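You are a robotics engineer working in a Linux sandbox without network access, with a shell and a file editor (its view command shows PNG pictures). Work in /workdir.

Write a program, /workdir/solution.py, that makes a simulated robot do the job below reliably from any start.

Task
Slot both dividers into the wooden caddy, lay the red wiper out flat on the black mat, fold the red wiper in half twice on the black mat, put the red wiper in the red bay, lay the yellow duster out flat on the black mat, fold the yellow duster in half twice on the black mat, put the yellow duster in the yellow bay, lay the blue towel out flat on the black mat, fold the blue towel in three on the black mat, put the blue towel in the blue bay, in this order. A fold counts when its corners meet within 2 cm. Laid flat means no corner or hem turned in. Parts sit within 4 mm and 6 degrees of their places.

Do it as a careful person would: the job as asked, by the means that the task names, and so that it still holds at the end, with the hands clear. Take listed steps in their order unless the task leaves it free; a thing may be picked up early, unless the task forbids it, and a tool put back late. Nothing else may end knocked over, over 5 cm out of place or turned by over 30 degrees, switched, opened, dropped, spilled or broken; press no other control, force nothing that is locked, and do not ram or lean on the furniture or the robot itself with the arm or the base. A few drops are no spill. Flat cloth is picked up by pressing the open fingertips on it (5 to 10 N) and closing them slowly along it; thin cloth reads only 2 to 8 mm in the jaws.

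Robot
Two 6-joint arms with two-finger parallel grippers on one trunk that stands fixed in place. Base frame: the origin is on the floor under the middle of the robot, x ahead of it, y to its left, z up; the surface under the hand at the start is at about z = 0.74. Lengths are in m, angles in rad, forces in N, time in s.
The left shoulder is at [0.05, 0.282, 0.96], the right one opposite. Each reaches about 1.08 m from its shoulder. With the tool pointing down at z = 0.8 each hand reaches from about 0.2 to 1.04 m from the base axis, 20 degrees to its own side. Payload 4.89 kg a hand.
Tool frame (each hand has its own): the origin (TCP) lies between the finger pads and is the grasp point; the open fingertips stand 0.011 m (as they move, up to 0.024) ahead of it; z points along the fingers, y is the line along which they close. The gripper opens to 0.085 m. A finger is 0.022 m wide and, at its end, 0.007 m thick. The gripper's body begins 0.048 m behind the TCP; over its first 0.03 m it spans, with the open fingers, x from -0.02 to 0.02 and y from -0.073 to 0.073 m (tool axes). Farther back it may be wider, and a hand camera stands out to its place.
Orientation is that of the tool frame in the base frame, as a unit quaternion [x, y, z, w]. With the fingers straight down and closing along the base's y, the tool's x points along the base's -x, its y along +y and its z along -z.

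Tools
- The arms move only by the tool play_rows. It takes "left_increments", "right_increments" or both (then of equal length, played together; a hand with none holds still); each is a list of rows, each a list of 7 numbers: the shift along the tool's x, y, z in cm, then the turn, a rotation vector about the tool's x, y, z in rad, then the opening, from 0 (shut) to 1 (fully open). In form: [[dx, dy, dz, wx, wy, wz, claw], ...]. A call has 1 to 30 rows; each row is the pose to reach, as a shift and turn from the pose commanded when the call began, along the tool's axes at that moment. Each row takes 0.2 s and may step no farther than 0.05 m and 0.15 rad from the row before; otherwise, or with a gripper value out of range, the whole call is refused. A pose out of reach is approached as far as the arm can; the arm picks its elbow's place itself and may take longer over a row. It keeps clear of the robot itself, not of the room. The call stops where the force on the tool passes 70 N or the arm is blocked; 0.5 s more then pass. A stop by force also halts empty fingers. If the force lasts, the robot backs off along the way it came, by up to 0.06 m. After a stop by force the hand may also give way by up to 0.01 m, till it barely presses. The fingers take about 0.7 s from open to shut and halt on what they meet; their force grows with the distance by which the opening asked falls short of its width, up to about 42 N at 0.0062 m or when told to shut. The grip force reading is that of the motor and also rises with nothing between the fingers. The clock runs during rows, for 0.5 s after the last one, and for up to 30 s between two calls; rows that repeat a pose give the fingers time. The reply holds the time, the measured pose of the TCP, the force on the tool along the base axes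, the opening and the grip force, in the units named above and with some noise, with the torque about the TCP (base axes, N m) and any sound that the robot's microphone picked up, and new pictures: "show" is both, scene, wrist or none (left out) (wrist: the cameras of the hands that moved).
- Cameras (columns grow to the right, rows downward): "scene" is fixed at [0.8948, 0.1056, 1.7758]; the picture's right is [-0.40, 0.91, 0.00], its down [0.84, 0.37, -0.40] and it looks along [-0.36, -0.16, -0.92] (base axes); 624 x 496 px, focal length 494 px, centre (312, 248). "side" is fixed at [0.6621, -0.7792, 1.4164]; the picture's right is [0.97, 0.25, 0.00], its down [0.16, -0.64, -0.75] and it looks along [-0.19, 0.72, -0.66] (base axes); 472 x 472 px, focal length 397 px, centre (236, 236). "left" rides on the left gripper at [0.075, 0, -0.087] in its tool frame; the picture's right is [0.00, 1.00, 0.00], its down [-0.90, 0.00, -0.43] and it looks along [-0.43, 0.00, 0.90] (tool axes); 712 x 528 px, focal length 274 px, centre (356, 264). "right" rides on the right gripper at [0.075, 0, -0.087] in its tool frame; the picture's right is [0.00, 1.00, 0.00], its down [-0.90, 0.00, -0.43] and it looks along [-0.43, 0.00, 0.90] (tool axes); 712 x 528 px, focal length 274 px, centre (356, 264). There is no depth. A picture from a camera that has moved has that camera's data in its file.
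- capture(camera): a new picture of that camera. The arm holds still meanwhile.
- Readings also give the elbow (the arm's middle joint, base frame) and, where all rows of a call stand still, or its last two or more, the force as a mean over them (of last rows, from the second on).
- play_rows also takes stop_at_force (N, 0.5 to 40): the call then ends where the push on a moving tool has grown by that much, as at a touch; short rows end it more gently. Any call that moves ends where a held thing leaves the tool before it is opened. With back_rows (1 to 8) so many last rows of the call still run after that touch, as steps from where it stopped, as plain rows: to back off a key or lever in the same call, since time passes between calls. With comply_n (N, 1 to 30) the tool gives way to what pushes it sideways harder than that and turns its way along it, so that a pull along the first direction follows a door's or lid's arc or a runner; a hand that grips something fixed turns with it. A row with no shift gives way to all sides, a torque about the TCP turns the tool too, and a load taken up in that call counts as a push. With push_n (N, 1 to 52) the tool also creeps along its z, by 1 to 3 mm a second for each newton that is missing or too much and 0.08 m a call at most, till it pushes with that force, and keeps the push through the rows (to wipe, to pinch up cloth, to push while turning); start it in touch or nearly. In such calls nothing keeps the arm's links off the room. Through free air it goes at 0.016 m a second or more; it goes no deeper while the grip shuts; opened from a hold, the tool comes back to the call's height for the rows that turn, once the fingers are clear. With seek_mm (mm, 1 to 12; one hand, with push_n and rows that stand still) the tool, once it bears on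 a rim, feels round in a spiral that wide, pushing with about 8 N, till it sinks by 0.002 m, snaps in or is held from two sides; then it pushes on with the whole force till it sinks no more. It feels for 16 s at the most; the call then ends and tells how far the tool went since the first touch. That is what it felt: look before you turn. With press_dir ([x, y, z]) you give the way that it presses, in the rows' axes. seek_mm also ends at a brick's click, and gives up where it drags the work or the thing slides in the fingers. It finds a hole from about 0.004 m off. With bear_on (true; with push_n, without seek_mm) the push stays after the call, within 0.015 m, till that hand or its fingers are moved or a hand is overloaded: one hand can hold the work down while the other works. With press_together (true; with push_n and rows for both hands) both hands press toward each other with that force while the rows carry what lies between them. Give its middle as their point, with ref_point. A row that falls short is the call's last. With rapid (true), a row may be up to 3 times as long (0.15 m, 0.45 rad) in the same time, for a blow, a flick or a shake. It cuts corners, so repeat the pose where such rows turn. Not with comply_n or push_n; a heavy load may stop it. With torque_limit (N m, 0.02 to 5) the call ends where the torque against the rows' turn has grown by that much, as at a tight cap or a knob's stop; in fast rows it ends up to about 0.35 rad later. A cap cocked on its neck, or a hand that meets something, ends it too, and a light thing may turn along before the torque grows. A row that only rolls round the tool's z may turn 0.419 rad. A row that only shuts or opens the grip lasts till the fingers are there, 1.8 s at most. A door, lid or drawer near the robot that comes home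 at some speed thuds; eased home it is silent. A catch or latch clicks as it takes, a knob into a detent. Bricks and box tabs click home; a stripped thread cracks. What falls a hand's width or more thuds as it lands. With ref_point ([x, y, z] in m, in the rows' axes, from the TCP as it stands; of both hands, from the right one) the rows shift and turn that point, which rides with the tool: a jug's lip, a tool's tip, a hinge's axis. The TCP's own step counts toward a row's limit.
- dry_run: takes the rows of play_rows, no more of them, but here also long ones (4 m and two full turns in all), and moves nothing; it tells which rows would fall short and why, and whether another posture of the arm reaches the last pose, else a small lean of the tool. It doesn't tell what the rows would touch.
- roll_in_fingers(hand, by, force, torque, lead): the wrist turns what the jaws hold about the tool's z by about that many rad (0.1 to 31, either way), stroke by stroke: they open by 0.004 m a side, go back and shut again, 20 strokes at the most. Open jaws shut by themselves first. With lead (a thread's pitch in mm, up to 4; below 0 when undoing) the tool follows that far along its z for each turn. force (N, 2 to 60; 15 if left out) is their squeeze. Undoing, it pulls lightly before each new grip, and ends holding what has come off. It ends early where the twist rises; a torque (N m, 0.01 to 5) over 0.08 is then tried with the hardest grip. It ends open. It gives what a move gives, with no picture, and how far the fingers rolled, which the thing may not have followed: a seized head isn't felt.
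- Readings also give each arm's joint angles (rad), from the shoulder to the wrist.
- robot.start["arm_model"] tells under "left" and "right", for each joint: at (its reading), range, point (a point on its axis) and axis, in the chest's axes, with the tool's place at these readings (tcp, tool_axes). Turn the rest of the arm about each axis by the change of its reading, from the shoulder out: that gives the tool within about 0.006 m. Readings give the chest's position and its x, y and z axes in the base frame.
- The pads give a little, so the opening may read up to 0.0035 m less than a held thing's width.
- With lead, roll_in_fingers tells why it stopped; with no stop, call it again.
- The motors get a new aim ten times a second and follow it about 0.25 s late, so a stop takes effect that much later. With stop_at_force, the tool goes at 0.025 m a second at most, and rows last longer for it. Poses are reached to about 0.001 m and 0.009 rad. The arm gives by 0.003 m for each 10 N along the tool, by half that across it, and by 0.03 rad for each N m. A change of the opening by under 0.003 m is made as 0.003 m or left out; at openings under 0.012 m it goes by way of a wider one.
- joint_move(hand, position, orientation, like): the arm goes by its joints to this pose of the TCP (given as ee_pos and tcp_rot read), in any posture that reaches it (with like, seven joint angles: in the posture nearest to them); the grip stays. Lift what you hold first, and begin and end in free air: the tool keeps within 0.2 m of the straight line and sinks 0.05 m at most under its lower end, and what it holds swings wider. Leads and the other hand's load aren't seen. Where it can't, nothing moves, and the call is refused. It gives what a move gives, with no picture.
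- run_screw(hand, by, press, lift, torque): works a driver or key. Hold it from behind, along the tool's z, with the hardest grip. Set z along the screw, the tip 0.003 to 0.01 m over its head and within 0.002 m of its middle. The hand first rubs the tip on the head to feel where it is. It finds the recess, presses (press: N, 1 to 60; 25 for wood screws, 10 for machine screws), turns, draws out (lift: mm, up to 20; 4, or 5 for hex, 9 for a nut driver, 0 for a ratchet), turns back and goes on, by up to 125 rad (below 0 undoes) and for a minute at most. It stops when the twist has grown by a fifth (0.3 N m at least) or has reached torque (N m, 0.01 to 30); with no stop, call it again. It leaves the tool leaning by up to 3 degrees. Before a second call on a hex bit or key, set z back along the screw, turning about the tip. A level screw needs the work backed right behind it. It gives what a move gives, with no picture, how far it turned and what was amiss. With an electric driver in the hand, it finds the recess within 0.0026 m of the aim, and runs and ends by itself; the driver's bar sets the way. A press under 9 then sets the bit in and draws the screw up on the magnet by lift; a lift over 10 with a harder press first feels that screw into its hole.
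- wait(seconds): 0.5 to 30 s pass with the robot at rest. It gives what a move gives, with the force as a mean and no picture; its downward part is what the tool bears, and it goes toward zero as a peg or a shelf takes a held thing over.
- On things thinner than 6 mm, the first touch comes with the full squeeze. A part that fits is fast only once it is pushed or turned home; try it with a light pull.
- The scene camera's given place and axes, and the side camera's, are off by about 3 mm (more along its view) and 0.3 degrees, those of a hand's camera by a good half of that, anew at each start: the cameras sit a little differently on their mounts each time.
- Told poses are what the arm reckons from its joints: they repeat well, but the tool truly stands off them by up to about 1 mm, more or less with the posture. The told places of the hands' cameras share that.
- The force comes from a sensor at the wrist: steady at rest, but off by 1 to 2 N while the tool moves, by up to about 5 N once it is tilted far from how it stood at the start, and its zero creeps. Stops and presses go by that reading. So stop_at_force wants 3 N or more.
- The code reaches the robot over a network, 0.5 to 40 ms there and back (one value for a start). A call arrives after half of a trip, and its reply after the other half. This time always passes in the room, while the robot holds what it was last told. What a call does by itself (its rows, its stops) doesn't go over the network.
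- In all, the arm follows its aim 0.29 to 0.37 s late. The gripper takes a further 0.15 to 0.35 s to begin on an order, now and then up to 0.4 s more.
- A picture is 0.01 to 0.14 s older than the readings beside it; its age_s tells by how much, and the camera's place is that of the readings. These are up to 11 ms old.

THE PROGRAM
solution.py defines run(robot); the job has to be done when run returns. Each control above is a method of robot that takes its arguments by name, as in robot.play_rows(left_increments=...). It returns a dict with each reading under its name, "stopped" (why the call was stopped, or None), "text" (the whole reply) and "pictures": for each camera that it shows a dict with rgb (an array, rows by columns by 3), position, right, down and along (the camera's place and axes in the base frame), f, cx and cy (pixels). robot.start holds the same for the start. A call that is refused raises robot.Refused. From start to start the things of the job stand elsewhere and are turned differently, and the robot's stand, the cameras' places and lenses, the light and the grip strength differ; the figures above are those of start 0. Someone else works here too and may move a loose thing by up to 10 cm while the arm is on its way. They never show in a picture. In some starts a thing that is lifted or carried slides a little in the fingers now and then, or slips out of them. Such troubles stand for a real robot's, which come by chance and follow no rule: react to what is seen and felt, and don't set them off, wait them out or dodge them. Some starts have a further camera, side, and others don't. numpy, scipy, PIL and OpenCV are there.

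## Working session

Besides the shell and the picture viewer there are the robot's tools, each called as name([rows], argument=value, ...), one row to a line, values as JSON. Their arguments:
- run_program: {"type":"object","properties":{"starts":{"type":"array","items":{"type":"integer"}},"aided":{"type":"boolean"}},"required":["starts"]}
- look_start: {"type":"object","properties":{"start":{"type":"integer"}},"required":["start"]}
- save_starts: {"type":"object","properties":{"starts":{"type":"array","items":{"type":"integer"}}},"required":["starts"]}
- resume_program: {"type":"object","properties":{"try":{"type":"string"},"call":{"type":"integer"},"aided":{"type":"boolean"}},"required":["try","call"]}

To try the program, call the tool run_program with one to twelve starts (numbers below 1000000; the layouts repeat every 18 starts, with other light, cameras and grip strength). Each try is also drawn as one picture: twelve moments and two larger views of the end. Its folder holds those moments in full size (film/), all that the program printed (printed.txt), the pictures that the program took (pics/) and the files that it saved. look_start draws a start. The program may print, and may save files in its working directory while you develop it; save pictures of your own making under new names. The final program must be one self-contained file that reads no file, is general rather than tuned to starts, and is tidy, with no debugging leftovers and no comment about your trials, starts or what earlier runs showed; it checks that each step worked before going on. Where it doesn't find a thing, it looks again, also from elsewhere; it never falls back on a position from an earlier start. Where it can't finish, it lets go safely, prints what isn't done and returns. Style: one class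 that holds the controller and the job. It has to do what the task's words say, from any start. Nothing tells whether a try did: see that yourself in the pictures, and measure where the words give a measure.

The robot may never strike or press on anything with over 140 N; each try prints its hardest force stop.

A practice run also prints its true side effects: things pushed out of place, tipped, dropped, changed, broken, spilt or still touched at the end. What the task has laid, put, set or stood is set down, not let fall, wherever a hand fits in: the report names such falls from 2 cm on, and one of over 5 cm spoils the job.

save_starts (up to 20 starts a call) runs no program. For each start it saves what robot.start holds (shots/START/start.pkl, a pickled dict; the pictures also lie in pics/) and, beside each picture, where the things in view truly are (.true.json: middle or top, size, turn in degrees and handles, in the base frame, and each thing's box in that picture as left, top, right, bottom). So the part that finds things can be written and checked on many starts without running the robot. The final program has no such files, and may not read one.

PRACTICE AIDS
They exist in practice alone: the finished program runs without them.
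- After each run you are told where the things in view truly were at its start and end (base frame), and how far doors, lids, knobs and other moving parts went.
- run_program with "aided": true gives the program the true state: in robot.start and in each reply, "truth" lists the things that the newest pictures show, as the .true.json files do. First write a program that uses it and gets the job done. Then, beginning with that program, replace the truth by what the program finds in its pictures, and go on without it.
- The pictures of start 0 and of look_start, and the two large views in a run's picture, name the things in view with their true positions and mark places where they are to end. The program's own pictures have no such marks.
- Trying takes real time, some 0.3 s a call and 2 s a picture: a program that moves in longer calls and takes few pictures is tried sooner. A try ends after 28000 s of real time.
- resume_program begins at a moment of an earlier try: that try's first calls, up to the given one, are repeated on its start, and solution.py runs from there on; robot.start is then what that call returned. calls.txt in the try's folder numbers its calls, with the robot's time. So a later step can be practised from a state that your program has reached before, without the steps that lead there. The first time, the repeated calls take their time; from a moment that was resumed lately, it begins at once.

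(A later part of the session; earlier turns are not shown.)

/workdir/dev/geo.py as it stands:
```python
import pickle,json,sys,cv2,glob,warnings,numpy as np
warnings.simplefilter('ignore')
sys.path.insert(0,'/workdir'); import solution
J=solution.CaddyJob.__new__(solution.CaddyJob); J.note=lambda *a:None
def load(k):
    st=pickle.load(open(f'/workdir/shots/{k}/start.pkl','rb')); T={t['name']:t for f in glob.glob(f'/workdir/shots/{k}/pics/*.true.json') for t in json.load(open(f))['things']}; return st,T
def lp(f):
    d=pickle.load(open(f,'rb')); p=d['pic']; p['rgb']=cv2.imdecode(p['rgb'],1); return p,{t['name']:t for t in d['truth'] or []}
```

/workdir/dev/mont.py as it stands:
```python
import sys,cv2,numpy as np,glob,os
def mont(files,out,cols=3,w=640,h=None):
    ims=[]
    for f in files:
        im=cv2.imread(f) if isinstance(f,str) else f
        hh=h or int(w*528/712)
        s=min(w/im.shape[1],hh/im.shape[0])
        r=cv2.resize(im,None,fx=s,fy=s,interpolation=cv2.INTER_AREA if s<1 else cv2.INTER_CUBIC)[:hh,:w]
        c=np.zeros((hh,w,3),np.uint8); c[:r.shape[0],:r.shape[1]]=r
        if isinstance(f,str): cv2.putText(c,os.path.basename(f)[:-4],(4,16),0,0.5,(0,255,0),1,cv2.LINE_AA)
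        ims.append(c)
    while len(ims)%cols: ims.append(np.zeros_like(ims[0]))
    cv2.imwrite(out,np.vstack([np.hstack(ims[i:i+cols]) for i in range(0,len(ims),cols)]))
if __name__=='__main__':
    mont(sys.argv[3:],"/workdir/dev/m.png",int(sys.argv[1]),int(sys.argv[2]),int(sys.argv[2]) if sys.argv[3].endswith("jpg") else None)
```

```bash
cd /workdir && cat src/dbg.py src/x43.py src/x66.py src/x58.py
```

```text
import pickle, time, traceback
NAMES={'red':'red wiper','yellow':'yellow duster','blue':'blue towel'}
class Rec:
    def __init__(s, r):
        s.r=r; s.start=r.start; s.Refused=r.Refused; s.f=open('log.txt','w'); s.n=0; s.T={}; s.take(r.start); s.clock=r.start.get('clock',0)
    def take(s,rep):
        for x in rep.get('truth') or []: s.T[x['name']]=x
    def log(s,*a):
        print(*a,file=s.f,flush=True)
    def __getattr__(s,name):
        def call(**kw):
            try: rep=getattr(s.r,name)(**kw)
            except Exception as e:
                s.log('REFUSED',name,e); raise
            s.n+=1; s.take(rep); s.clock=rep.get('clock',s.clock)
            o={k:v for k,v in kw.items() if 'incre' not in k}
            line=f"#{s.n} {s.clock:.1f} {name if name!='play_rows' else ''}{o if o else ''}"
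            for h in ('left','right'):
                if (h+'_increments' in kw or name=='wait' or kw.get('hand')==h) and h+'_ee_pos' in rep:
                    line+=f" | {h[0].upper()} {rep[h+'_ee_pos']} F{rep[h+'_wrist_force']} o{rep[h+'_opening']*1000:.1f}".replace(', ',',')
            if rep.get('stopped'): line+=' STOP '+str(rep['stopped'])[:110]
            extra=[l for l in rep.get('text','').split('\n') if not l.startswith(('clock','left_','right_','chest','left joints','right joints','stopped in','stops so far'))]
            if extra and name!='capture': line+=' TXT '+' / '.join(extra)[:300]
            s.log(line)
            for c,p in (rep.get('pictures') or {}).items():
                q=dict(p); q['rgb']=cv2.imencode('.png',p['rgb'])[1]
                pickle.dump({'pic':q,'truth':rep.get('truth')},open(f'c{s.n:03d}_{c}.pkl','wb'))
            return rep
        return call
class Dbg(CaddyJob):
    tag=''
    def note(s,*a):
        s.robot.log('  *',*[np.round(x,4).tolist() if isinstance(x,(np.ndarray,float)) else x for x in a])
    def px(s,p): return tuple(int(round(x)) for x in ((np.array(p[:2])-s.view[1])*1000)[::-1])
    def draw(s,c,colour):
        im=np.ascontiguousarray(s.view[0][...,::-1]*255).astype(np.uint8); t=s.robot.T.get(NAMES[colour]); tag=s.tag; s.tag=''
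        if c is not None:
            for p in c[::3]: cv2.circle(im,s.px(p),0,(255,255,255))
            for k in s.corners(c):
                if k['doubt']<4: cv2.putText(im,f"{k['doubt']:.1f}",s.px(k['point']-s.unit(sum(k['sides']))*0.02-[0,0.015]),0,0.6,(0,255,0),2,cv2.LINE_AA)
            tag+=f' A{s.area(c)*1e4:.0f}'
        if t:
            for i,p in enumerate(t['own_corners']):
                cv2.circle(im,s.px(p),3,(255,255,0),-1); cv2.putText(im,str(i),s.px(p),0,0.6,(255,255,0),2,cv2.LINE_AA)
            tag+=f" {t['lies_open']*100:.0f}%"
            s.note('truth',colour,t['lies_open'],t['top_z'],t['own_corners'])
        s.note('SEE',colour,tag)
        cv2.putText(im,f"{s.robot.n}{tag}",(5,40),0,0.65,(0,255,255),2,cv2.LINE_AA)
        s.im=im; s.imname=f'v{s.robot.n:03d}.jpg'; cv2.imwrite(s.imname,im)
    def mark(s,text,grips):
        for g in grips:
            for w in(1,-1):
                f=g['point']+w*0.024*g['out']; n=s.left_of(g['out'])*0.011; cv2.line(s.im,s.px(f-n),s.px(f+n),(255,0,255),4)
        cv2.putText(s.im,text,(115,540),0,1.2,(255,0,255),3); cv2.imwrite(s.imname,s.im); s.note('ACT',text)
    def hung(s,view,pic,colour,top,across,found):
        s.colour=colour
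        im=np.ascontiguousarray(view.transpose(1,0,2)[::-1,::-1,::-1]*255).astype(np.uint8); P=lambda q:(int(round(210-q[0]*1000)),int(round(-q[1]*1000)))
        for c in found[:1]:
            for q in c[::4]: cv2.circle(im,P(q),0,(0,0,0))
        t=s.robot.T.get(NAMES[colour]); u=s.unit((top-pic['position'])[:2])
        for i,p in enumerate(t['own_corners'] if t else []):
            d=np.array(p)-pic['position']; q=pic['position']+d*((top-pic['position'])[:2]@u)/(d[:2]@u)-top
            c=(255,255,0) if (np.array(p)-top)[:2]@u<0 else (255,0,255); cv2.circle(im,P((q@across,q[2])),2,c,-1); cv2.putText(im,str(i),P((q@across,q[2])),0,0.5,c,1,cv2.LINE_AA)
        if t: s.note('HANG',top,s.yaw(s.rot['left']),s.yaw(s.rot['right']),t['own_corners'])
        if s.tag: s.note('SEE',colour,s.tag)
        im=im[90:400,105:315].copy(); cv2.putText(im,f'{s.robot.n}{s.tag}',(2,14),0,0.5,(0,255,0),1,cv2.LINE_AA); s.tag=''
        s.imname=f'h{s.robot.n:03d}.jpg'; cv2.imwrite(s.imname,im)
    def aimed(s,hand,p,target):
        if 'seen' in target:
            f,q=target['seen']; im=cv2.imread(f); cv2.circle(im,(int(105-q[0]*1000),int(-90-q[1]*1000)),10,(0,200,0),2); cv2.imwrite(f,im)
        s.note('ACT',('Sh' if 'seen' in target else 'Lo')+f"{np.linalg.norm(target['point'])*1000:.0f}")
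        if not s.robot.T: return
        pic=s.picture(hand); T=np.array(s.robot.T[NAMES[s.colour]]['own_corners']); i=np.linalg.norm(T-p,axis=1).argmin()
        s.note('RES',i,np.round(s.spin(-s.yaw(s.rot[hand])).apply(T[i]-p)*1000).astype(int))
        im=pic['rgb'][...,::-1].copy(); cv2.circle(im,tuple(s.project(pic,p).astype(int).tolist()),6,(0,255,0),2)
        for q in T: cv2.circle(im,tuple(np.clip(s.project(pic,q),-99,999).astype(int).tolist()),3,(255,255,0),-1)
        cv2.imwrite(f'h{s.robot.n:03d}.jpg',im[::-1,::-1][60:460,206:506])
    way=np.array([-1.,0])
    def offs(s):
        t=s.robot.T[NAMES[s.colour]]; T=np.array(t['own_corners']); D=np.linalg.norm(T[:,None]-T[None],axis=2)*1000; air=t['top_z']>0.84
        Q=np.c_[-T[:,2] if air else T[:,:2]@-s.way,T[:,:2]@s.left_of(-s.way)]*1000; f=lambda v:'%d,%d'%tuple(np.round(v))
        if s.colour=='blue' or D.max()<150: txt=' '.join(f(q-Q.mean(0)) for q in Q)+('' if s.colour=='blue' or air else f' ={D.max():.0f}')
        else: txt=' '.join(f'{i}{j}:'+f(Q[i]-Q[j]) for i,j in (((0,1),(3,2)) if D[0,1]<D[0,3] else ((0,3),(1,2))))
        return txt+('' if air else f" h{(t['top_z']-0.744)*1000:.0f}")
    def spy(s,tag,way=None):
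        if way is not None: s.way=way
        if not s.robot.T: return
        for cam in ('left','right','scene'):
            s.robot.T.pop(NAMES[s.colour],0); s.picture(cam)
            if NAMES[s.colour] in s.robot.T: return s.note('FOLD',tag,s.offs())
    def see(s,tag,where=None,hand='left'):
        s.picture('scene'); w=np.array(s.robot.T[NAMES[s.colour]]['centre']) if where is None else where
        s.move({hand:[(s.at(w[:2]+[0.05,0],TABLE+0.18),s.down(0,0.15),JAW)]*3,OTHER[hand]:[s.aside(OTHER[hand])]},**BRISK)
        pic=s.picture(hand); c=s.at(w,s.mat[2]+0.003); im=np.ascontiguousarray(s.top_view(pic,c,0.165,0.0005)[...,::-1]*255).astype(np.uint8)
        for i,p in enumerate(s.robot.T[NAMES[s.colour]]['own_corners']):
            q=tuple(int(x) for x in ((p[:2]-c[:2]+0.165)*2000)[::-1]); cv2.circle(im,q,3,(255,255,0),-1)
        s.note('FOLD',tag+s.tag,s.offs()); s.tag=''; cv2.putText(im,s.offs(),(5,650),0,1,(0,255,255),2,cv2.LINE_AA); cv2.imwrite(f'f{s.robot.n:03d}.jpg',im)
        if where is None: return s.fit_quad(s.cloth_outline(pic,s.colour,w))
    def snap(s):
        if not s.robot.T: return
        pic=s.picture('scene'); u,v=s.project(pic,(s.pos['left']+s.pos['right'])/2-UP*0.1).astype(int)
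        cv2.imwrite(f'h{s.robot.n:03d}.jpg',cv2.getRectSubPix(pic['rgb'][...,::-1].copy(),(260,260),(int(u),int(v))))
STARTS=[[0.5426, 0.2492, 1.0047], [0.5435, 0.1382, 1.0821], [0.6012, 0.3192, 1.0434], [0.5409, 0.1473, 1.0404], [0.5166, 0.2174, 1.0913], [0.6286, 0.2641, 1.0818], [0.6659, 0.305, 1.0062], [0.5519, 0.0977, 1.0902], [0.6188, 0.2939, 1.0737], [0.5923, 0.3202, 1.0646], [0.6824, 0.3433, 1.0726], [0.5719, 0.2745, 1.0612], [0.5277, 0.1916, 1.0394], [0.5976, 0.3557, 0.9914], [0.5326, 0.1744, 1.0662], [0.5139, 0.2244, 1.0403], [0.658, 0.2508, 1.086], [0.598, 0.4542, 1.0277]]
def startno(robot): return int(np.argmin(np.linalg.norm(np.array(STARTS)-robot.start['left_ee_pos'],axis=1)))
def resumed(robot,E):
    r=Rec(robot); s=E(r); s.picture('left'); s.picture('scene'); s.mat=np.array(r.T['black mat']['top']); s.caddy=np.r_[r.T['wooden caddy']['centre'][:2],0]
    s.colour=min((c for c in NAMES if NAMES[c] in r.T),key=lambda c:s.distance(r.T[NAMES[c]]['centre'],s.mat)); return r,s
def shot(s,tag,*cams):
    for cam in cams:
        pic=s.picture(cam); im=pic['rgb'][...,::-1].copy()
        if cam in HANDS: im=im[40:440,156:556].copy()
        else:
            u,v=s.project(pic,np.array(s.robot.T[NAMES[s.colour]]['centre'])); im=cv2.resize(cv2.getRectSubPix(im,(160,160),(float(u),float(v))),(400,400),interpolation=cv2.INTER_CUBIC)
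        cv2.putText(im,tag+s.tag+' '+s.offs(),(3,390),0,0.5,(0,255,0),1,cv2.LINE_AA); cv2.imwrite(f'f{s.robot.n:03d}.jpg',im)
    s.note('FOLD',tag+s.tag,s.offs()); s.tag=''
Dbg.shot=shot
class E(Dbg):
    def edge_grip(s,quad,i,side,inset,splay,lean,gap=0.04,give=0.5):
        w=s.unit(quad[3-i]-quad[i]); inw=s.unit(quad[1-i]-quad[i]); head=s.unit(w*np.cos(splay)+inw*np.sin(splay))
        close=s.left_of(head)*np.sign(s.left_of(head)@inw)
        return dict(point=quad[i]+inw*side+w*inset,yaw=s.heading(head),pitch=-lean,give=close*(gap-0.003)*give,out=-close,gap=gap,i=i)
    def tpinch(s,grips,layers=1,force=6):
        for h,g in grips.items(): g['yaw']=s.unwound(h,g['point'],g['yaw'])
        s.stage(grips)
        s.move({h:[s.hold_at(h,g,z-s.retreat(g['gap'])*np.cos(g['pitch']),g['gap']) for z in (0.07,0.015,0.002+0.0012*layers)] for h,g in grips.items()})
        try: s.play({h:[(s.pos[h]+s.at(g['give']*f,0),s.rot[h],g['gap']*(1-f)) for f in (0,0,0,0,1,1)] for h,g in grips.items()},push_n=force)
        except RuntimeError: s.tag+='!'
        s.move({h:[s.pos[h]+UP*0.02] for h in grips},may_slip=True); assert all(s.holds(h) for h in grips)
        s.tag+=' o'+'/'.join(f'{s.opening(h)*1000:.1f}' for h in grips)
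    def widths(s,hands,q):
        pics=[s.picture(h) for h in hands]; w=s.unit(q[2]+q[3]-q[0]-q[1]); ends=[]
        grid=np.linspace(q[0],q[1],60)[:,None]+np.arange(0,0.33,0.001)[:,None]*w
        for z,way in ((0.006,-1),(0.002,1)):
            pts=np.dstack([grid,np.full(grid.shape[:2],s.mat[2]+z)])
            m=np.any([s.colour_mask(s.sample(p,pts),s.colour) for p in pics],0)&(grid[...,1]>s.mat[1]-0.184)
            lab=ndimage.label(ndimage.binary_opening(m,np.ones((2,4))))[0]; m=lab==1+np.bincount(lab.ravel())[1:].argmax()
            e=np.where(m,way*np.arange(m.shape[1]),np.nan); e=np.array([np.nanmax(c) if k.any() else np.nan for c,k in zip(e,m)])
            ends.append([way*np.nanpercentile(part,50 if way<0 else 80)/1000 for part in (e[1:18],e[-18:-1])])
        wd=np.subtract(ends[1],ends[0]); s.note('FOLD','W',np.int32(wd*1000),'sl',np.int32((ends[1]-(q[[3,2]]-q[:2])@w)*1000)); return wd
    def turned(s,g,w,ahead,height,angle):
        rot=Rotation.from_rotvec(s.at(s.left_of(w),0)*angle)*s.down(g['yaw'],g['pitch'])
        return s.at(g['point']+g['give']+w*ahead,s.mat[2]+height)-rot.apply(UP*FINGERTIP),rot
    def page(s,g,w,travel,apex,low,angle):
        return [s.turned(g,w,x,z,angle*f) for x,z,f in ((0.008,0.028,0.35),(0.025,0.05,0.7),(0.055,apex-0.012,1),(0.085,apex,1),(travel-0.025,low+0.008,1),(travel,low,1))]
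    def turn_over(s,q,grips,layers,angle,short,apex,force=6,low=0.03):
        w=s.unit(q[2:].mean(0)-q[:2].mean(0)); s.way=-w; L=np.array([s.distance(q[i],q[3-i]) for i in (0,1)])
        s.note('FOLD','Q',np.int32(1000*np.linalg.norm(q-np.roll(q,-1,0),axis=1)),np.int32(1000*np.linalg.norm(q[:2]-q[2:],axis=1)))
        travel={h:(q[3-g['i']]+q[g['i']]-2*(g['point']+g['give']))@w-short for h,g in grips.items()}
        s.tpinch(grips,layers,force); s.move({h:s.page(g,w,travel[h],apex,low,angle) for h,g in grips.items()},step=0.03)
        for n in range(5):
            e=s.widths(list(grips),q)-L/2
            if n==4 or e.mean()<0.003 and (e.max()<0.004 or len(grips)==1): break
            more={h:1.7*np.clip(e.mean()+np.clip(e[g['i']]-e.mean(),-0.004,0.004)*(len(grips)>1),0,0.02) for h,g in grips.items()}
            s.move({h:[s.turned(g,w,travel[h]+more[h]*f,low+z,angle) for f,z in ((-0.5,0.012*n),(0.3,0),(1,0))[2*(n==0):]] for h,g in grips.items()},step=0.02)
            travel={h:travel[h]+more[h] for h in grips}
        s.shot('held',*list(grips)[:1])
        s.move({h:[(None,None,0.05)]*3+[s.pos[h]+s.at(w*0.015,0.04)] for h in grips}); s.part(grips)
    def press_apart(s,points,amount,force=4):
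        line=s.unit(points['left']-points['right']); lean=float(np.clip((0.17+0.1*abs(line[0])-s.distance(*points.values()))*3.5,0,0.45))
        grips={h:dict(point=p,pitch=-lean,yaw=s.unwound(h,p,s.heading(-SIDE[h]*line))) for h,p in points.items()}
        s.stage(grips); s.approach(grips,0.013,2)
        s.play({h:[(s.pos[h]+s.at(SIDE[h]*line*amount*f/2,0),s.rot[h],0.013) for f in (0,0,0,0,0,0.25,0.5,0.75,1,1,0.9)] for h in HANDS},push_n=force); s.part(HANDS)
    def plan_turn(s,q,make,short,apex,most,low=0.03):
        w=s.unit(q[2:].mean(0)-q[:2].mean(0)); best=None
        for order,lean in itertools.product(((0,1),(1,0)),np.arange(0.45 if w[1]>0.5 else 0.6,-0.2,-0.1)):
            grips=make(order,lean); travel={h:(q[3-g['i']]+q[g['i']]-2*(g['point']+g['give']))@w-short+0.025 for h,g in grips.items()}
            ok=lambda P:all(s.reaches(h,*p) and s.wrist(h,*p)[1][2]>0.885 and abs(s.wrap(s.yaw(p[1])-s.easy_yaw(h,p[0])))<2.7 for h,p in P.items()) and (len(P)<2 or s.clearance(P)>0.004)
            if not ok({h:s.turned(g,w,0,0.006,0) for h,g in grips.items()}) or not all(s.reaches(h,*s.hold_at(h,dict(g,yaw=s.unwound(h,g['point'],g['yaw'])),0)) for h,g in grips.items()): continue
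            for angle in np.arange(min(most,lean+(0.9 if w[1]<-0.5 else 1.15)),0.7,-0.1):
                P={h:s.page(g,w,travel[h],apex,low,angle) for h,g in grips.items()}
                if all(ok({h:P[h][k] for h in P}) for k in (5,3,1)):
                    if best is None or angle>best[0]+0.01: best=angle,lean,grips
                    break
        return best
    def fold1(s,q,faces=(np.pi,np.pi/2,0,-np.pi/2),side=0.04,splay=0.3):
        plans=[(p,k) for a in faces for k in [s.facing(q,a)] for p in [s.plan_turn(k,lambda order,lean:{h:s.edge_grip(k,i,0.029,0.014 if lean>0.08 else 0.003,0,lean) for h,i in zip(HANDS,order)},0.06,0.09,1.4)] if p]
        (angle,lean,grips),q=max(plans,key=lambda p:round(p[0][0],2)); w=s.unit(q[2:].mean(0)-q[:2].mean(0)); s.note('FOLD',f'w{np.degrees(s.heading(w)):.0f} a{angle:.2f} l{lean:.2f}')
        s.turn_over(q,grips,1,angle,0.07,0.09); k=s.facing(s.see('f1'),s.heading(w))
        s.press_apart({h:k[i]+s.unit(k[1-i]-k[i])*0.02-w*0.018 for h,g in grips.items() for i in [1-g['i']]},0.036); return s.see('str'),w
    def fold2(s,q,w,two):
        make=lambda k:(lambda order,lean:{h:s.edge_grip(k,i,0.021,0.025,0.9,lean,0.04,0.35) for h,i in zip(HANDS,order)}) if two else (lambda order,lean:{HANDS[order[0]]:s.edge_grip(k,int((k[1]-k[0])@w>0),0.056,0.016,0,lean,0.044,-0.25)})
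        plans=[(p,k) for a in (1,-1) for k in [s.facing(q,s.heading(w)+a*np.pi/2)] for p in [s.plan_turn(k,make(k),0.04,0.1,1.35 if two else 1.5)] if p]
        (angle,lean,grips),q=max(plans,key=lambda p:round(p[0][0],2)); s.note('FOLD',f'a{angle:.2f} l{lean:.2f}')
        s.turn_over(q,grips,2,angle,0.06,0.1,9); return s.see('f2')
    def stage(s,grips):
        R={h:s.hold_at(h,grips[h],0.12) if h in grips else s.aside(h) for h in HANDS}
        if len(grips)==2 and abs(s.unit(R['left'][0]-R['right'][0])[0])>0.5: s.move({'left':[R['left']]},**BRISK); s.move({'right':[(R['right'][0]-[0,0.1,0],R['right'][1])]},**BRISK)
        s.move({h:[R[h]] for h in HANDS},**BRISK)
    def part(s,hands):
        s.rise(hands,0.12)
        if len(hands)==2: s.move({h:[s.pos[h]+[0,SIDE[h]*0.06,0.05]] for h in HANDS}); s.move({'right':[s.aside('right')]},**BRISK)
class E2(E):
    fgap=0.046
    def lower_hem(s,colour,out,log=True):
        o=s.cloth_outline(s.picture('right'),colour,s.mat); t=s.left_of(out)
        i,j=(np.argmax(o@(out+0.6*k*t)) for k in (1,-1)); ends=[o[i],o[j]]; hem=np.roll(o,-j,0)[:(i-j)%len(o)+1]
        p,t=s.fit_line(hem); span=s.distance(*ends); b=np.abs((hem-p)@s.left_of(t)).max()
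        s.note('FOLD',f'hem s{span*1000:.0f} b{b*1000:.0f} a{(p-s.mat[:2])@out*1000:.0f}')
        return p,t,span>0.233 and b<0.012
    def hangfold(s,q):
        q=s.facing(q,0); grips={}; out=s.toward(0.12)
        for h,i in zip(HANDS,(1,0)):
            g=s.edge_grip(q,i,0.042,0.016,0,0); g['yaw']=s.wrap(g['yaw'],np.pi)+np.pi*(h=='right'); grips[h]=g
        s.stage(grips); assert s.pinch(grips)
        P=lambda a:s.mat[:2]+out*a+[0,0.005]
        grips=s.lift(grips,P(0.17),0.26,s.heading(out)+np.pi/2); s.tauten(0.04)
        for n in range(3):
            s.carry(grips,[(P(0.17),0,z) for z in (0.26,0.225)[n==0:]],beat=SWING)
            s.carry(grips,[(P(a),0,z) for a,z in ((0.1,0.195),(-0.03,0.115))],step=0.035)
            mid,t,ok=s.lower_hem(s.colour,out)
            if ok: break
        for path in (((0.05,0.06),(0.032,0.035)),((0.02,0.022),)):
            o=-s.left_of(t); turn=s.wrap(s.heading(t)-s.heading(s.pos['left']-s.pos['right']))
            grips=s.carry(grips,[(mid-o*back,turn,z) for back,z in path],step=0.025)
            if len(path)>1: p,t,_=s.lower_hem(s.colour,o); mid=p+t*((mid-p)@t)
        s.move({h:[s.hold_at(h,dict(g,point=g['point']+o*0.009-g['out']*0.012),0.006)] for h,g in grips.items()},step=0.012)
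        s.play({h:[(s.pos[h],s.rot[h],0)]*4 for h in grips},may_slip=True,push_n=5)
        s.play({h:[(s.pos[h]+s.at(g['out']*w*0.7,-s.retreat(w)),s.rot[h],w) for w in np.linspace(0,0.062,8)[1:]] for h,g in grips.items()}); s.rise(grips)
        return s.see('f1')
    def iron1(s,q):
        k=s.facing(q,0); o=s.unit(k[0]-k[3])
        s.press_apart({h:k[i]+s.unit(k[1-i]-k[i])*0.028-o*0.02 for h,i in zip(HANDS,(1,0))},0.04); return s.see('str')
    def ridge2(s,q):
        grips=s.crease_grips(s.facing(q,np.pi/2),0.5,0.02)
        if grips['left']['point'][0]<grips['right']['point'][0]: grips={h:grips[OTHER[h]] for h in HANDS}
        for h,g in grips.items(): g['yaw']=s.wrap(g['yaw']+SIDE[h]*np.pi/2)-SIDE[h]*np.pi/2
        s.stage(grips); assert s.pinch(grips,s.fgap,2)
        s.lay_over(grips,0.128,2,np.pi); return s.see('f2')
    def hop(s,q,kind):
        q=s.facing(q,0); c=q[1]; u,v=s.unit(q[2]-c),s.unit(q[0]-c); h='right'
        p,close,gap,force={'A':(c+u*0.06+v*0.045,u,0.075,14),'B':(c+u*0.045+v*0.06,v,0.075,14),'C':(c+(u+v)*0.028,s.unit(u-v),0.06,10)}[kind]
        g=dict(point=p,yaw=s.easy_yaw(h,p)+s.wrap(s.heading(close)+np.pi/2-s.easy_yaw(h,p),np.pi),pitch=0.0,out=np.zeros(2)); grips={h:g}
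        s.stage(grips); s.approach(grips,gap,4)
        s.play({h:[(s.pos[h],s.rot[h],gap*f) for f in (1,1,1,1,1,0.5,0,0)]},push_n=force); s.tag+=f' o{s.opening(h)*1000:.1f}'
        d=s.unit(u+v)*(kind=='C')
        s.carry(grips,[(p,0,0.17),(p+d*0.14,0,0.15)],step=0.03,may_slip=True); s.spy('up')
        s.carry(grips,[(p+d*0.02,0,0.03),(p,0,0.01)],step=0.03,may_slip=True); s.release(grips,0.083 if kind!='C' else 0.05)
        return s.see('hop'+kind)
    def lies_flat(s,o):
        r=CaddyJob.lies_flat(s,o); return r or s.robot.T[NAMES[s.colour]]['lies_open']>=0.955
def run(robot):
    k=startno(robot); r=Rec(robot); s=E2(r); s.colour=colour=['red','yellow'][k%2]
    try:
        s.find_mat(); s.picture('scene')
        o=s.lay_flat(colour,np.array(r.T[NAMES[colour]]['centre'])[:2],5); s.note('RES',int(r.clock)); assert o is not None
        q=s.ridge2(s.iron1(s.hangfold(s.square_up(colour,o))))
        for kind in ('ABC','BCA','CAB')[k%3]: q=s.hop(q,kind)
    except Exception: r.log(traceback.format_exc())
class E2(E):
    fgap=0.044
    def truth(s,tag=''):
        s.picture('scene'); T=np.array(s.robot.T[NAMES[s.colour]]['own_corners']); s.note('FOLD',tag,str(np.int32((T-s.mat)*1000).tolist()).replace(' ','')); return T
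    def lower_hem(s,colour,out):
        o=s.cloth_outline(s.picture('right'),colour,s.mat); s.draw(o,colour); t=s.left_of(out)
        ends=[o[np.argmax(o@(out+0.6*k*t))] for k in (1,-1)]; t=s.unit(ends[0]-ends[1]); n=-s.left_of(t)
        a,b=(o-ends[1])@t,(o-ends[1])@n; span=s.distance(*ends); hem=b[(a>0.015)&(a<span-0.015)&(b>-0.025)]
        T=np.array(s.robot.T[NAMES[s.colour]]['own_corners']); T=T[np.argsort(T[:,2])[:2]]; T=T[np.argsort(-T[:,1])]
        s.note('FOLD',f'hem s{span*1000:.0f} b{np.abs(hem).max()*1000:.0f} a{(np.mean(ends,0)-s.mat[:2])@out*1000:.0f} e{np.linalg.norm(T[:,:2]-ends,axis=1).max()*1000:.0f}')
        return ends if span>0.233 and np.abs(hem).max()<0.014 else None
    def hangfold(s,q,kinds):
        q=s.facing(q,0); grips={}; out=s.toward(0.12)
        for h,i in zip(HANDS,(1,0)):
            g=s.edge_grip(q,i,0.042 if kinds[h]=='W' else 0.028,0.016,0,0); g['yaw']=s.wrap(g['yaw'],np.pi)+np.pi*(h=='right'); grips[h]=g
        s.stage(grips); assert s.pinch(grips)
        P=lambda a:s.mat[:2]+out*a+[0,0.008]
        grips=s.lift(grips,P(0.17),0.26,s.heading(out)+np.pi/2); s.tauten(max(0.28-s.distance(*s.pos.values()),0.02))
        for n in range(3):
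            s.carry(grips,[(P(0.17),0,z) for z in (0.26,0.225)[n==0:]],beat=SWING)
            s.carry(grips,[(P(a),0,z) for a,z in ((0.1,0.195),(-0.03,0.115))],step=0.035)
            low=s.lower_hem(s.colour,out)
            if low: break
        turn=s.wrap(s.heading(low[0]-low[1])-s.heading(s.pos['left']-s.pos['right'])); o=s.left_of(s.unit(low[1]-low[0])); end=np.mean(low,0)-o*0.016
        grips=s.carry(grips,[(end-o*back,turn,z) for back,z in ((0.04,0.06),(0.018,0.028))],step=0.025)
        R={}
        for h,g in grips.items():
            at=lambda inw,z,gap:s.hold_at(h,dict(g,point=g['point']+o*0.018-g['out']*inw),z-s.retreat(max(gap,0.012)),gap)
            R[h]={'T':[at(0,0.008,0),at(0.01,0.012,0.03),at(0.01,0.013,0.03),at(0.027,0.005,0.03)],'W':[at(0.012,0.006,0)],'N':[at(0.008,0.006,0)]}[kinds[h]]
        s.move(R,step=0.012)
        s.play({h:[(s.pos[h],s.rot[h],s.gap[h])]*4 for h in grips},may_slip=True,push_n=5)
        R={}
        for h,g in grips.items():
            g0=s.gap[h]; g1,extra={'T':(0.085,0),'W':(0.062,0.012),'N':(0.05,0.008)}[kinds[h]]
            R[h]=[(s.pos[h]+s.at(g['out']*((w-g0)/2+extra*(w-g0)/(g1-g0)),s.retreat(g0)*(g0>0)-s.retreat(w)),s.rot[h],w) for w in np.linspace(g0,g1,8)[1:]]
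        s.play(R); s.tag+=' F'+'/'.join(f'{s.force(h)[2]:.0f}' for h in HANDS); s.rise(grips)
        return s.see('f1'+kinds['left']+kinds['right'])
    def ridge2(s,q):
        grips=s.crease_grips(s.facing(q,np.pi/2),0.5,0.02)
        if grips['left']['point'][0]<grips['right']['point'][0]: grips={h:grips[OTHER[h]] for h in HANDS}
        for h,g in grips.items(): g['yaw']=s.wrap(g['yaw']+SIDE[h]*np.pi/2)-SIDE[h]*np.pi/2
        s.stage(grips); assert s.pinch(grips,s.fgap,2)
        s.lay_over(grips,0.128,2,np.pi); return s.see('f2')
    def regrip(s,quad):
        s.move({h:[s.hold_at(h,g,z,0.034) for z in (0.07,0.02,0.006)]+[(None,None,0.0)] for h,g in s.last.items()})
        s.move({h:[s.pos[h]+UP*0.02] for h in HANDS},may_slip=True); s.tag+=' hov'+'/'.join(f'{s.opening(h)*1000:.1f}' for h in HANDS)
        return s.last
def run(robot):
    r,s=resumed(robot,E2)
    try:
        q=s.ridge2(s.hangfold(s.fit_quad(s.look_at_cloth(s.colour)),dict(zip(HANDS,K))))
        s.stow_packet(s.facing(q,np.pi),s.colour); s.see('bay',s.placed(s.caddy,PATCHES[s.colour]),'right')
    except Exception: r.log(traceback.format_exc())
```

```bash
cd /workdir; python3 dev/folds.py 066; cat dev/folds.py dev/last.sh dev/spy.py; ls; nproc; which gcc cc g++ clang; python3 -c "import mujoco" 
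```

```text
0: hem s242 b2 a87 | hem s243 b17 a85 | f1 o2.4/2.8 d157 F2 01:8,7 32:-4,-10 h18 | str 01:11,-1 32:-2,-9 h21 | air 1,7 -2,0 -7,3 9,-11 | down -1,7 -10,-3 2,2 10,-5 =20 h31 | f2 o3.2/2.8 -2,8 -12,-2 4,-1 10,-6 =22 h25 | up 1,10 -6,-2 -5,1 10,-9 | hopA o8.4 0,9 -14,-3 2,5 14,-10 =29 h45 | up 10,-2 2,-12 -6,10 -6,4 | hopB o9.6 -1,8 -19,-10 7,4 12,-2 =32 h29 | up 5,4 16,-16 -13,8 -8,3 | hopC o5.2 1,8 -28,-5 12,1 14,-4 =43 h30
1: 
2: hem s248 b4 a93 | hem s240 b5 a94 | f1 o2.7/2.7 d158 F3 01:4,-10 32:2,10 h14 | str 01:42,-111 32:-8,-80 h35
3: 
4: 
5: 
6: hem s253 b4 a72 | hem s249 b3 a73 | f1 o2.9/2.9 d146 F1 03:2,6 12:-22,25 h19 | str 03:8,-7 12:-13,30 h19 | air 4,-4 -30,-4 12,5 14,3 | down -12,7 -20,-6 16,2 16,-4 =38 h27 | f2 o3.2/4.0 -13,7 -21,-6 17,2 16,-4 =39 h26 | up -5,1 -21,-4 9,5 17,-2 | hopA o6.7 -34,4 -8,2 21,2 20,-7 =55 h31 | up -1,-12 4,-5 2,12 -6,7 | hopB o10.8 -46,-8 -7,7 25,7 28,-5 =74 h43 | up 0,-2 5,-7 1,7 -5,2 | hopC o6.7 -46,-1 -6,7 26,4 26,-9 =72 h43
7: hem s184 b2 a81 | hem s183 b2 a83 | hem s183 b2 a82 | hem s183 b2 a85 | f1 o2.8/8.0 d134 F3 01:-24,23 32:-28,38 h35 | str 01:-37,14 32:-28,38 h36 | air 1,-30 -9,-12 26,12 -19,29 | down 14,-26 5,-12 0,20 -20,16 =54 h33 | f2 o2.8/2.4 13,-24 6,-13 -1,20 -17,16 =51 h34 | up -16,-4 -18,-4 18,7 16,0 | hopB o8.0 18,-15 5,-1 -2,15 -22,2 =43 h42 | up -16,8 -16,-1 8,8 24,-15 | hopC o4.8 21,1 11,-3 2,5 -33,-4 =55 h44 | up 6,-7 -16,-5 17,13 -6,0 | hopA o8.4 15,-5 11,-5 8,21 -35,-12 =56 h40
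8: hem s252 b12 a104 | hem s253 b6 a112 | f1 o2.9/2.0 d145 F0 01:9,-7 32:-11,-5 h20 | str 01:7,-3 32:-7,-8 h21 | air -4,3 15,-11 -1,6 -9,1 | down -12,3 -8,-15 10,10 10,2 =31 h27 | f2 o5.5/2.9 -14,4 -2,-14 8,8 8,1 =25 h34 | up 6,0 16,5 0,1 -22,-6 | hopC o6.8 -8,0 -8,-13 12,9 5,3 =35 h32 | up -10,4 9,-11 6,15 -4,-8 | hopA o7.3 -19,4 -32,-12 21,13 31,-4 =64 h51 | up -9,-6 -7,-6 13,1 3,11 | hopB o11.2 -29,-6 -31,-26 29,16 32,16 =75 h35
9: hem s247 b3 a76 | hem s246 b3 a76 | f1 o2.0/2.8 d140 F0 03:9,4 12:-8,15 h15 | str 03:3,3 12:-8,16 h14 | air 10,4 9,-8 -17,0 -2,4 | down 11,3 11,-13 -27,5 4,4 =42 h30 | f2 o3.2/9.2 12,4 12,-12 -26,4 4,4 =42 h20 | up 30,1 28,-16 30,20 -89,-4 | hopA o10.0 68,-32 -31,-10 -51,28 13,14 =133 h45 | up 03:-54,-31 12:-114,-42 | hopB o5.2 62,-37 -21,-17 -54,36 14,19 =138 h40 | up -4,0 -7,-13 76,19 -65,-5 | hopC o8.4 58,-8 -24,-25 -49,-6 14,39 =107 h67
10: hem s238 b4 a83 | hem s241 b5 a82 | f1 o2.9/2.4 d132 F3 03:-5,4 12:3,-62 h29 | str 03:-3,-27 12:4,-63 h26 | air -5,11 -22,25 25,-22 3,-14 | down 15,18 -26,38 -2,-37 13,-18 =80 h32 | f2 o8.8/2.9 14,20 -26,38 -2,-39 14,-19 =81 h28 | up -7,11 33,-6 -5,-2 -20,-3 | hopB o8.3 17,15 -27,20 -5,-22 15,-12 =53 h32 | up -11,11 25,-9 3,-1 -17,-2 | hopC o6.4 20,12 -46,-10 3,5 22,-8 =70 h38 | up 0,17 -14,-34 8,6 6,10 | hopA o10.9 24,18 -40,-30 10,6 6,7 =80 h33
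11: hem s250 b3 a91 | hem s247 b4 a93 | f1 o2.5/2.5 d145 F2 03:12,-11 12:-12,33 h22 | str 03:7,2 12:-9,19 h18 | air -9,31 -28,13 17,-24 20,-19 | down -10,44 -26,24 32,-30 4,-36 =85 h29 | f2 o9.6/2.5 -10,44 -24,22 32,-31 2,-36 =86 h27 | up 01:-114,34 32:-11,51 | hopC o1.9 03:17,101 12:-33,41 h44 | up 8,52 -20,-41 22,-2 -10,-10 | hopA o5.3 12,66 -2,-46 -3,-10 -6,-10 =115 h47 | up 14,30 -3,-13 10,-16 -22,0 | hopB o4.0 -2,71 -11,-47 30,-42 -18,17 =119 h37
import sys,glob
for r in sorted(glob.glob('/workdir/runs/'+sys.argv[1]+'*'),key=lambda r:int(r.split('start')[1])):
    print(r.split('start')[1]+':',' | '.join(l[9:].strip() for l in open(r+'/log.txt') if l.startswith('  * FOLD')))
cd /workdir; date +%T; R=$(ls runs | grep '^[0-9]' | cut -c1-3 | sort -u | tail -$1); for n in $R; do echo $n $(python3 dev/folds.py $n | sed "s/.*${5:-^^}//") $(python3 dev/sum.py $n | grep -o '[A-Za-z]*Error.*'); done
python3 - "$2" "$3" "${4:-0}" $R <<'P'
import sys,glob
sys.path.insert(0,'/workdir/dev')
from mont import mont
mont([f for n in sys.argv[4:] for f in sorted(glob.glob(f'/workdir/runs/{n}*/f[0-9]*.jpg'))[int(sys.argv[3]):]],'/workdir/dev/m.png',int(sys.argv[1]),int(sys.argv[2]),int(sys.argv[2]))
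P
import sys,glob,re,pickle,cv2
sys.path.insert(0,'/workdir/dev')
from mont import mont
ims=[]
for r in sys.argv[3:]:
    L=open(f'/workdir/runs/{r}/log.txt').read().split('\n')
    for a,b in zip(L,L[1:]):
        if 'capture' in a and re.match(r'  \* FOLD (%s)'%sys.argv[2],b):
            f=glob.glob(f'/workdir/runs/{r}/c{int(a.split()[0][1:]):03d}_*.pkl')[0]
            im=cv2.imdecode(pickle.load(open(f,'rb'))['pic']['rgb'],1)[...,::-1][60:420,176:536].copy()
            cv2.putText(im,b[9:],(3,350),0,0.5,(0,255,0),1,cv2.LINE_AA); ims.append(im)
mont(ims,'/workdir/dev/m.png',int(sys.argv[1]),380,380)
dev
pics
runs
shots
solution.py
src
start0
2which: no gcc in (/usr/local/sbin:/usr/local/bin:/usr/sbin:/usr/bin:/sbin:/bin)
which: no cc in (/usr/local/sbin:/usr/local/bin:/usr/sbin:/usr/bin:/sbin:/bin)
which: no g++ in (/usr/local/sbin:/usr/local/bin:/usr/sbin:/usr/bin:/sbin:/bin)
which: no clang in (/usr/local/sbin:/usr/local/bin:/usr/sbin:/usr/bin:/sbin:/bin)
```

```bash
cd /workdir && python3 -c "import mujoco; print(mujoco.__version__)"; python3 -c "import numba; print(numba.__version__)"; python3 -c "import matplotlib; print(matplotlib.__version__)"; python3 --version; free -g | head -2; python3 - <<'P'
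import pickle,glob
f=sorted(glob.glob('runs/066_start0/c1*_left.pkl'))[3]
for t in pickle.load(open(f,'rb'))['truth']:
    if 'wiper' in t['name']: print(t)
P
```

```text
3.10.0
Python 3.13.15
               total        used        free      shared  buff/cache   available
Mem:               3           0           3           0           0           3
{'name': 'red wiper', 'centre': [0.404, 0.127, 0.752], 'corners': [[0.361, 0.188, 0.744], [0.364, 0.061, 0.753], [0.467, 0.059, 0.759], [0.46, 0.192, 0.745]], 'top_z': 0.775, 'own_corners': [[0.46, 0.192, 0.745], [0.451, 0.182, 0.745], [0.463, 0.187, 0.752], [0.471, 0.18, 0.747]], 'lies_open': 0.23}Traceback (most recent call last):
  File "<string>", line 1, in <module>
    import numba; print(numba.__version__)
    ^^^^^^^^^^^^
ModuleNotFoundError: No module named 'numba'
Traceback (most recent call last):
  File "<string>", line 1, in <module>
    import matplotlib; print(matplotlib.__version__)
    ^^^^^^^^^^^^^^^^^
ModuleNotFoundError: No module named 'matplotlib'
```

```bash
cd /workdir && sed -n '/^#9[0-9] /,/^#130/p' runs/066_start0/log.txt | cut -c1-190 | tail -52; cat dev/raw.py dev/mont.py
```

```text
#90 138.3 {'stop_at_force': 3} | L [0.5716,0.2286,1.0286] F[-0.3,-2.0,-0.5] o2.8 | R [0.5886,0.0718,1.0286] F[-0.6,2.4,0.0] o2.8 STOP stopped in row 7 (right hand): the force on the tool cha
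#91 139.2  | L [0.5717,0.2267,1.0283] F[0.0,0.5,0.0] o2.4 | R [0.5886,0.0746,1.0284] F[-0.5,0.0,-0.2] o2.8
#92 140.9  | L [0.5721,0.2255,0.9926] F[-0.5,0.2,-0.2] o2.4 | R [0.589,0.0749,0.9931] F[0.4,-0.2,0.5] o2.8
#93 143.2  | L [0.3729,0.2023,0.883] F[-0.1,0.4,0.2] o2.4 | R [0.3912,0.0503,0.8829] F[-0.2,0.1,-0.1] o2.8
#94 143.2 capture{'camera': 'right'}
  * FOLD hem s242 b2 a87
#95 145.2  | L [0.4523,0.2269,0.803] F[-0.4,0.0,-0.1] o2.4 | R [0.4763,0.0768,0.803] F[0.2,-0.4,-0.2] o2.8
#96 145.2 capture{'camera': 'right'}
  * FOLD hem s243 b17 a85
#97 146.2  | L [0.4611,0.2277,0.7899] F[-0.8,0.0,0.4] o2.4 | R [0.4876,0.0776,0.7899] F[-0.4,0.0,-0.2] o2.8
#98 147.3  | L [0.4709,0.2167,0.7737] F[-0.7,0.2,0.0] o2.4 | R [0.4949,0.0907,0.7736] F[-0.3,-0.6,-0.7] o2.8
#99 148.8 {'push_n': 5} | L [0.4717,0.2168,0.7704] F[-1.5,0.6,6.1] o2.4 | R [0.4953,0.091,0.7703] F[-1.2,-1.9,6.2] o2.8
#100 150.9  | L [0.4648,0.2591,0.7635] F[-0.2,-3.8,7.5] o63.2 | R [0.4999,0.049,0.7642] F[-0.2,2.0,4.4] o63.2
#101 152.0  | L [0.4645,0.2599,0.8376] F[-0.4,0.5,-1.0] o62.4 | R [0.5,0.0477,0.8373] F[0.2,0.2,-0.2] o62.4
#102 152.0 capture{'camera': 'scene'}
#103 155.3 {'rapid': True} | L [0.4872,0.1479,0.9177] F[-0.3,0.3,-0.4] o85.2 | R [0.4421,-0.2557,1.0117] F[-0.1,-0.1,0.0] o85.2
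#104 155.3 capture{'camera': 'left'}
  * FOLD f1 o2.4/2.8 d157 F2 01:8,7 32:-4,-10 h18
#105 157.4 {'rapid': True} | L [0.4664,0.2525,0.8863] F[-0.1,-0.5,-0.4] o85.2 | R [0.4927,0.0504,0.8853] F[-0.1,-0.1,-0.9] o85.2
#106 159.1  | L [0.4666,0.2516,0.7711] F[-0.5,0.1,0.6] o13.2 | R [0.4937,0.0518,0.773] F[-0.7,-0.7,-0.1] o13.6
#107 162.0 {'push_n': 4} | L [0.4631,0.2693,0.7707] F[-0.3,0.0,3.8] o13.2 | R [0.496,0.0343,0.7708] F[-0.2,0.0,2.7] o13.6
#108 163.1  | L [0.4631,0.2702,0.8583] F[-0.7,-0.1,-0.5] o13.2 | R [0.4954,0.0339,0.8587] F[-0.4,-0.3,-0.4] o13.6
#109 164.2  | L [0.4634,0.3299,0.9087] F[-0.5,0.0,-0.2] o13.2 | R [0.4949,-0.0258,0.9082] F[-0.3,0.2,-0.2] o13.6
#110 166.0 {'rapid': True} | R [0.4423,-0.2545,1.0142] F[0.1,0.2,-0.3] o85.2
#111 166.0 capture{'camera': 'scene'}
#112 168.4 {'rapid': True} | L [0.4905,0.1419,0.92] F[-0.5,0.2,-0.2] o85.2 | R [0.4425,-0.2543,1.0143] F[-0.3,0.2,-0.2] o85.2
#113 168.4 capture{'camera': 'left'}
  * FOLD str 01:11,-1 32:-2,-9 h21
#114 171.6 {'rapid': True} | L [0.489,0.1489,0.8909] F[-0.2,0.4,0.4] o85.2
#115 173.3 {'rapid': True} | R [0.3888,0.0346,0.8902] F[0.6,0.3,-0.4] o85.2
#116 174.4 {'rapid': True} | L [0.489,0.1489,0.8909] F[-0.4,0.0,-0.2] o85.2 | R [0.3892,0.1349,0.8901] F[0.0,-0.3,-0.4] o85.2
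#117 176.1  | L [0.4889,0.1485,0.7725] F[-0.8,0.1,0.4] o46.4 | R [0.3897,0.1347,0.7718] F[0.2,0.1,-0.1] o46.0
#118 182.8 {'push_n': 6} | L [0.4886,0.1481,0.7732] F[-0.4,1.0,7.3] o6.4 | R [0.391,0.1356,0.7718] F[0.4,-1.6,6.0] o2.8
#119 184.3  | L [0.4884,0.1487,0.7906] F[-0.8,-0.3,-0.7] o3.2 | R [0.3905,0.1351,0.7884] F[0.2,-0.2,-0.9] o2.8
#120 187.4  | L [0.5531,0.1744,0.9279] F[0.0,-1.2,-1.4] o3.2 | R [0.5527,0.0758,0.9283] F[-0.1,0.5,-0.4] o2.4
#121 187.4 capture{'camera': 'left'}
  * FOLD air 1,7 -2,0 -7,3 9,-11
#122 190.8  | L [0.363,0.174,0.78] F[0.8,-2.0,2.1] o3.2 | R [0.3632,0.0754,0.7802] F[0.8,1.0,1.7] o2.4
#123 190.8 capture{'camera': 'left'}
  * FOLD down -1,7 -10,-3 2,2 10,-5 =20 h31
#124 192.8  | L [0.3515,0.1745,0.779] F[0.8,-0.2,-0.9] o24.0 | R [0.3509,0.0757,0.7785] F[-0.4,0.3,-0.5] o24.0
#125 193.9  | L [0.3506,0.1743,0.8403] F[0.0,-0.3,-1.4] o24.0 | R [0.3504,0.0754,0.8402] F[-0.3,-0.4,-0.2] o24.0
#126 193.9 capture{'camera': 'scene'}
#127 196.5 {'rapid': True} | L [0.45,0.1269,0.92] F[-0.7,0.2,-0.1] o85.2 | R [0.442,-0.255,1.0141] F[0.5,-0.1,-0.2] o85.2
#128 196.5 capture{'camera': 'left'}
  * FOLD f2 o3.2/2.8 -2,8 -12,-2 4,-1 10,-6 =22 h25
#129 198.8 {'rapid': True} | L [0.442,0.505,1.0141] F[-0.9,-0.5,-0.2] o85.2 | R [0.4066,0.1489,0.8872] F[-0.4,-0.3,-0.1] o85.2
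#130 200.5  | R [0.407,0.1487,0.7657] F[-0.3,-0.4,0.2] o75.2
import sys; sys.path.insert(0,'/workdir/dev')
from geo import *; from mont import mont
ims=[]
for a in sys.argv[3:]:
    r,n=a.split(':'); f=glob.glob(f'/workdir/runs/{r}{"" if "_" in r else "*"}/c{int(n):03d}_*.pkl')[0]; im=lp(f)[0]['rgb'][...,::-1].copy(); cv2.putText(im,a+f[-10:-4],(5,25),0,0.8,(0,255,0),2); ims.append(im)
mont(ims,'/workdir/dev/m.png',int(sys.argv[1]),int(sys.argv[2]))
import sys,cv2,numpy as np,glob,os
def mont(files,out,cols=3,w=640,h=None):
    ims=[]
    for f in files:
        im=cv2.imread(f) if isinstance(f,str) else f
        hh=h or int(w*528/712)
        s=min(w/im.shape[1],hh/im.shape[0])
        r=cv2.resize(im,None,fx=s,fy=s,interpolation=cv2.INTER_AREA if s<1 else cv2.INTER_CUBIC)[:hh,:w]
        c=np.zeros((hh,w,3),np.uint8); c[:r.shape[0],:r.shape[1]]=r
        if isinstance(f,str): cv2.putText(c,os.path.basename(f)[:-4],(4,16),0,0.5,(0,255,0),1,cv2.LINE_AA)
        ims.append(c)
    while len(ims)%cols: ims.append(np.zeros_like(ims[0]))
    cv2.imwrite(out,np.vstack([np.hstack(ims[i:i+cols]) for i in range(0,len(ims),cols)]))
if __name__=='__main__':
    mont(sys.argv[3:],"/workdir/dev/m.png",int(sys.argv[1]),int(sys.argv[2]),int(sys.argv[2]) if sys.argv[3].endswith("jpg") else None)
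```

```bash
cd /workdir && python3 dev/raw.py 2 640 066_start0:113 066_start0:121 066_start0:123 066_start0:128
```

```text
(no output)
```

View /workdir/dev/m.png

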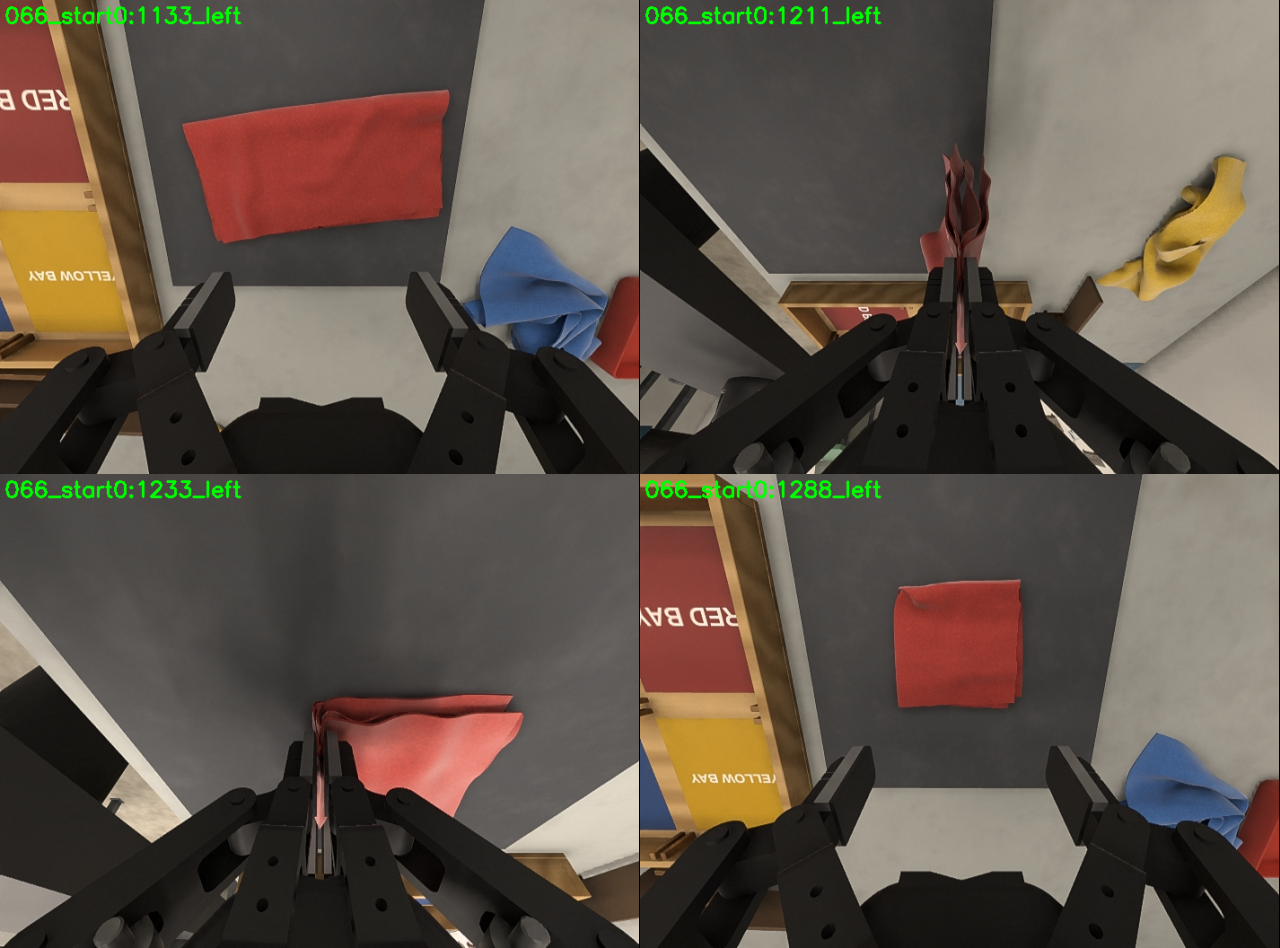

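```bash
cd /workdir && for n in 026 028 030 031 032; do echo == $n; python3 dev/folds.py $n | grep -v ': $' | cut -c1-420; done
```

```text
== 026
== 028
== 030
0: red 0.034
1: yellow 0.042
2: red 0.05
3: blue 0.034
4: red 0.042
5: yellow 0.05 | air 01:1,0 32:24,4 | down 01:1,-1 32:98,32 h29 | f1 o2.3/2.1 01:1,-1 32:98,29 h27 | air -6,12 1,7 13,-21 -8,3 | down 9,7 13,5 24,-17 -45,5 =73 h34 | f2 o2.7/2.3 8,7 12,4 24,-18 -44,7 =73 h32 | air -5,6 0,5 23,-20 -19,8 | down 2,7 5,6 28,-22 -34,10 =70 h40 | bay o2.3/1.7 2,7 5,6 28,-22 -34,10 =70 h33
6: yellow 0.034
7: blue 0.042
8: red 0.05 | air 01:-8,33 32:20,6 | down 01:-17,33 32:16,9 h19 | f1 o2.4/6.8 01:-18,34 32:16,8 h20 | air 16,2 -12,2 -2,-6 -1,1 | down 19,1 -34,-3 11,-4 4,5 =53 h30 | f2 o4.8/3.3 20,2 -34,-2 11,-4 4,6 =54 h27 | air 12,1 18,-9 -24,7 -8,0 | down 7,5 14,-10 -13,3 -9,2 =34 h41 | bay hov7.3/3.5 7,4 15,-10 -13,3 -8,2 =35 h36
9: yellow 0.034
10: yellow 0.042
11: blue 0.05 | pinched -122,128 -118,-128 123,-123 118,123 h32 | down -44,128 -40,-126 45,-122 39,121 h22 | f3 o2.5/2.5 -44,128 -39,-127 45,-123 38,122 h14 | air 90,-20 18,77 -158,-27 50,-29 | bay o2.5 85,-11 43,76 -181,-29 52,-36 h31
== 031
== 032
8: pinch o2.9/0.0 03:3,216 12:4,241 h29 | arc 01:-91,-27 32:1,82
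```

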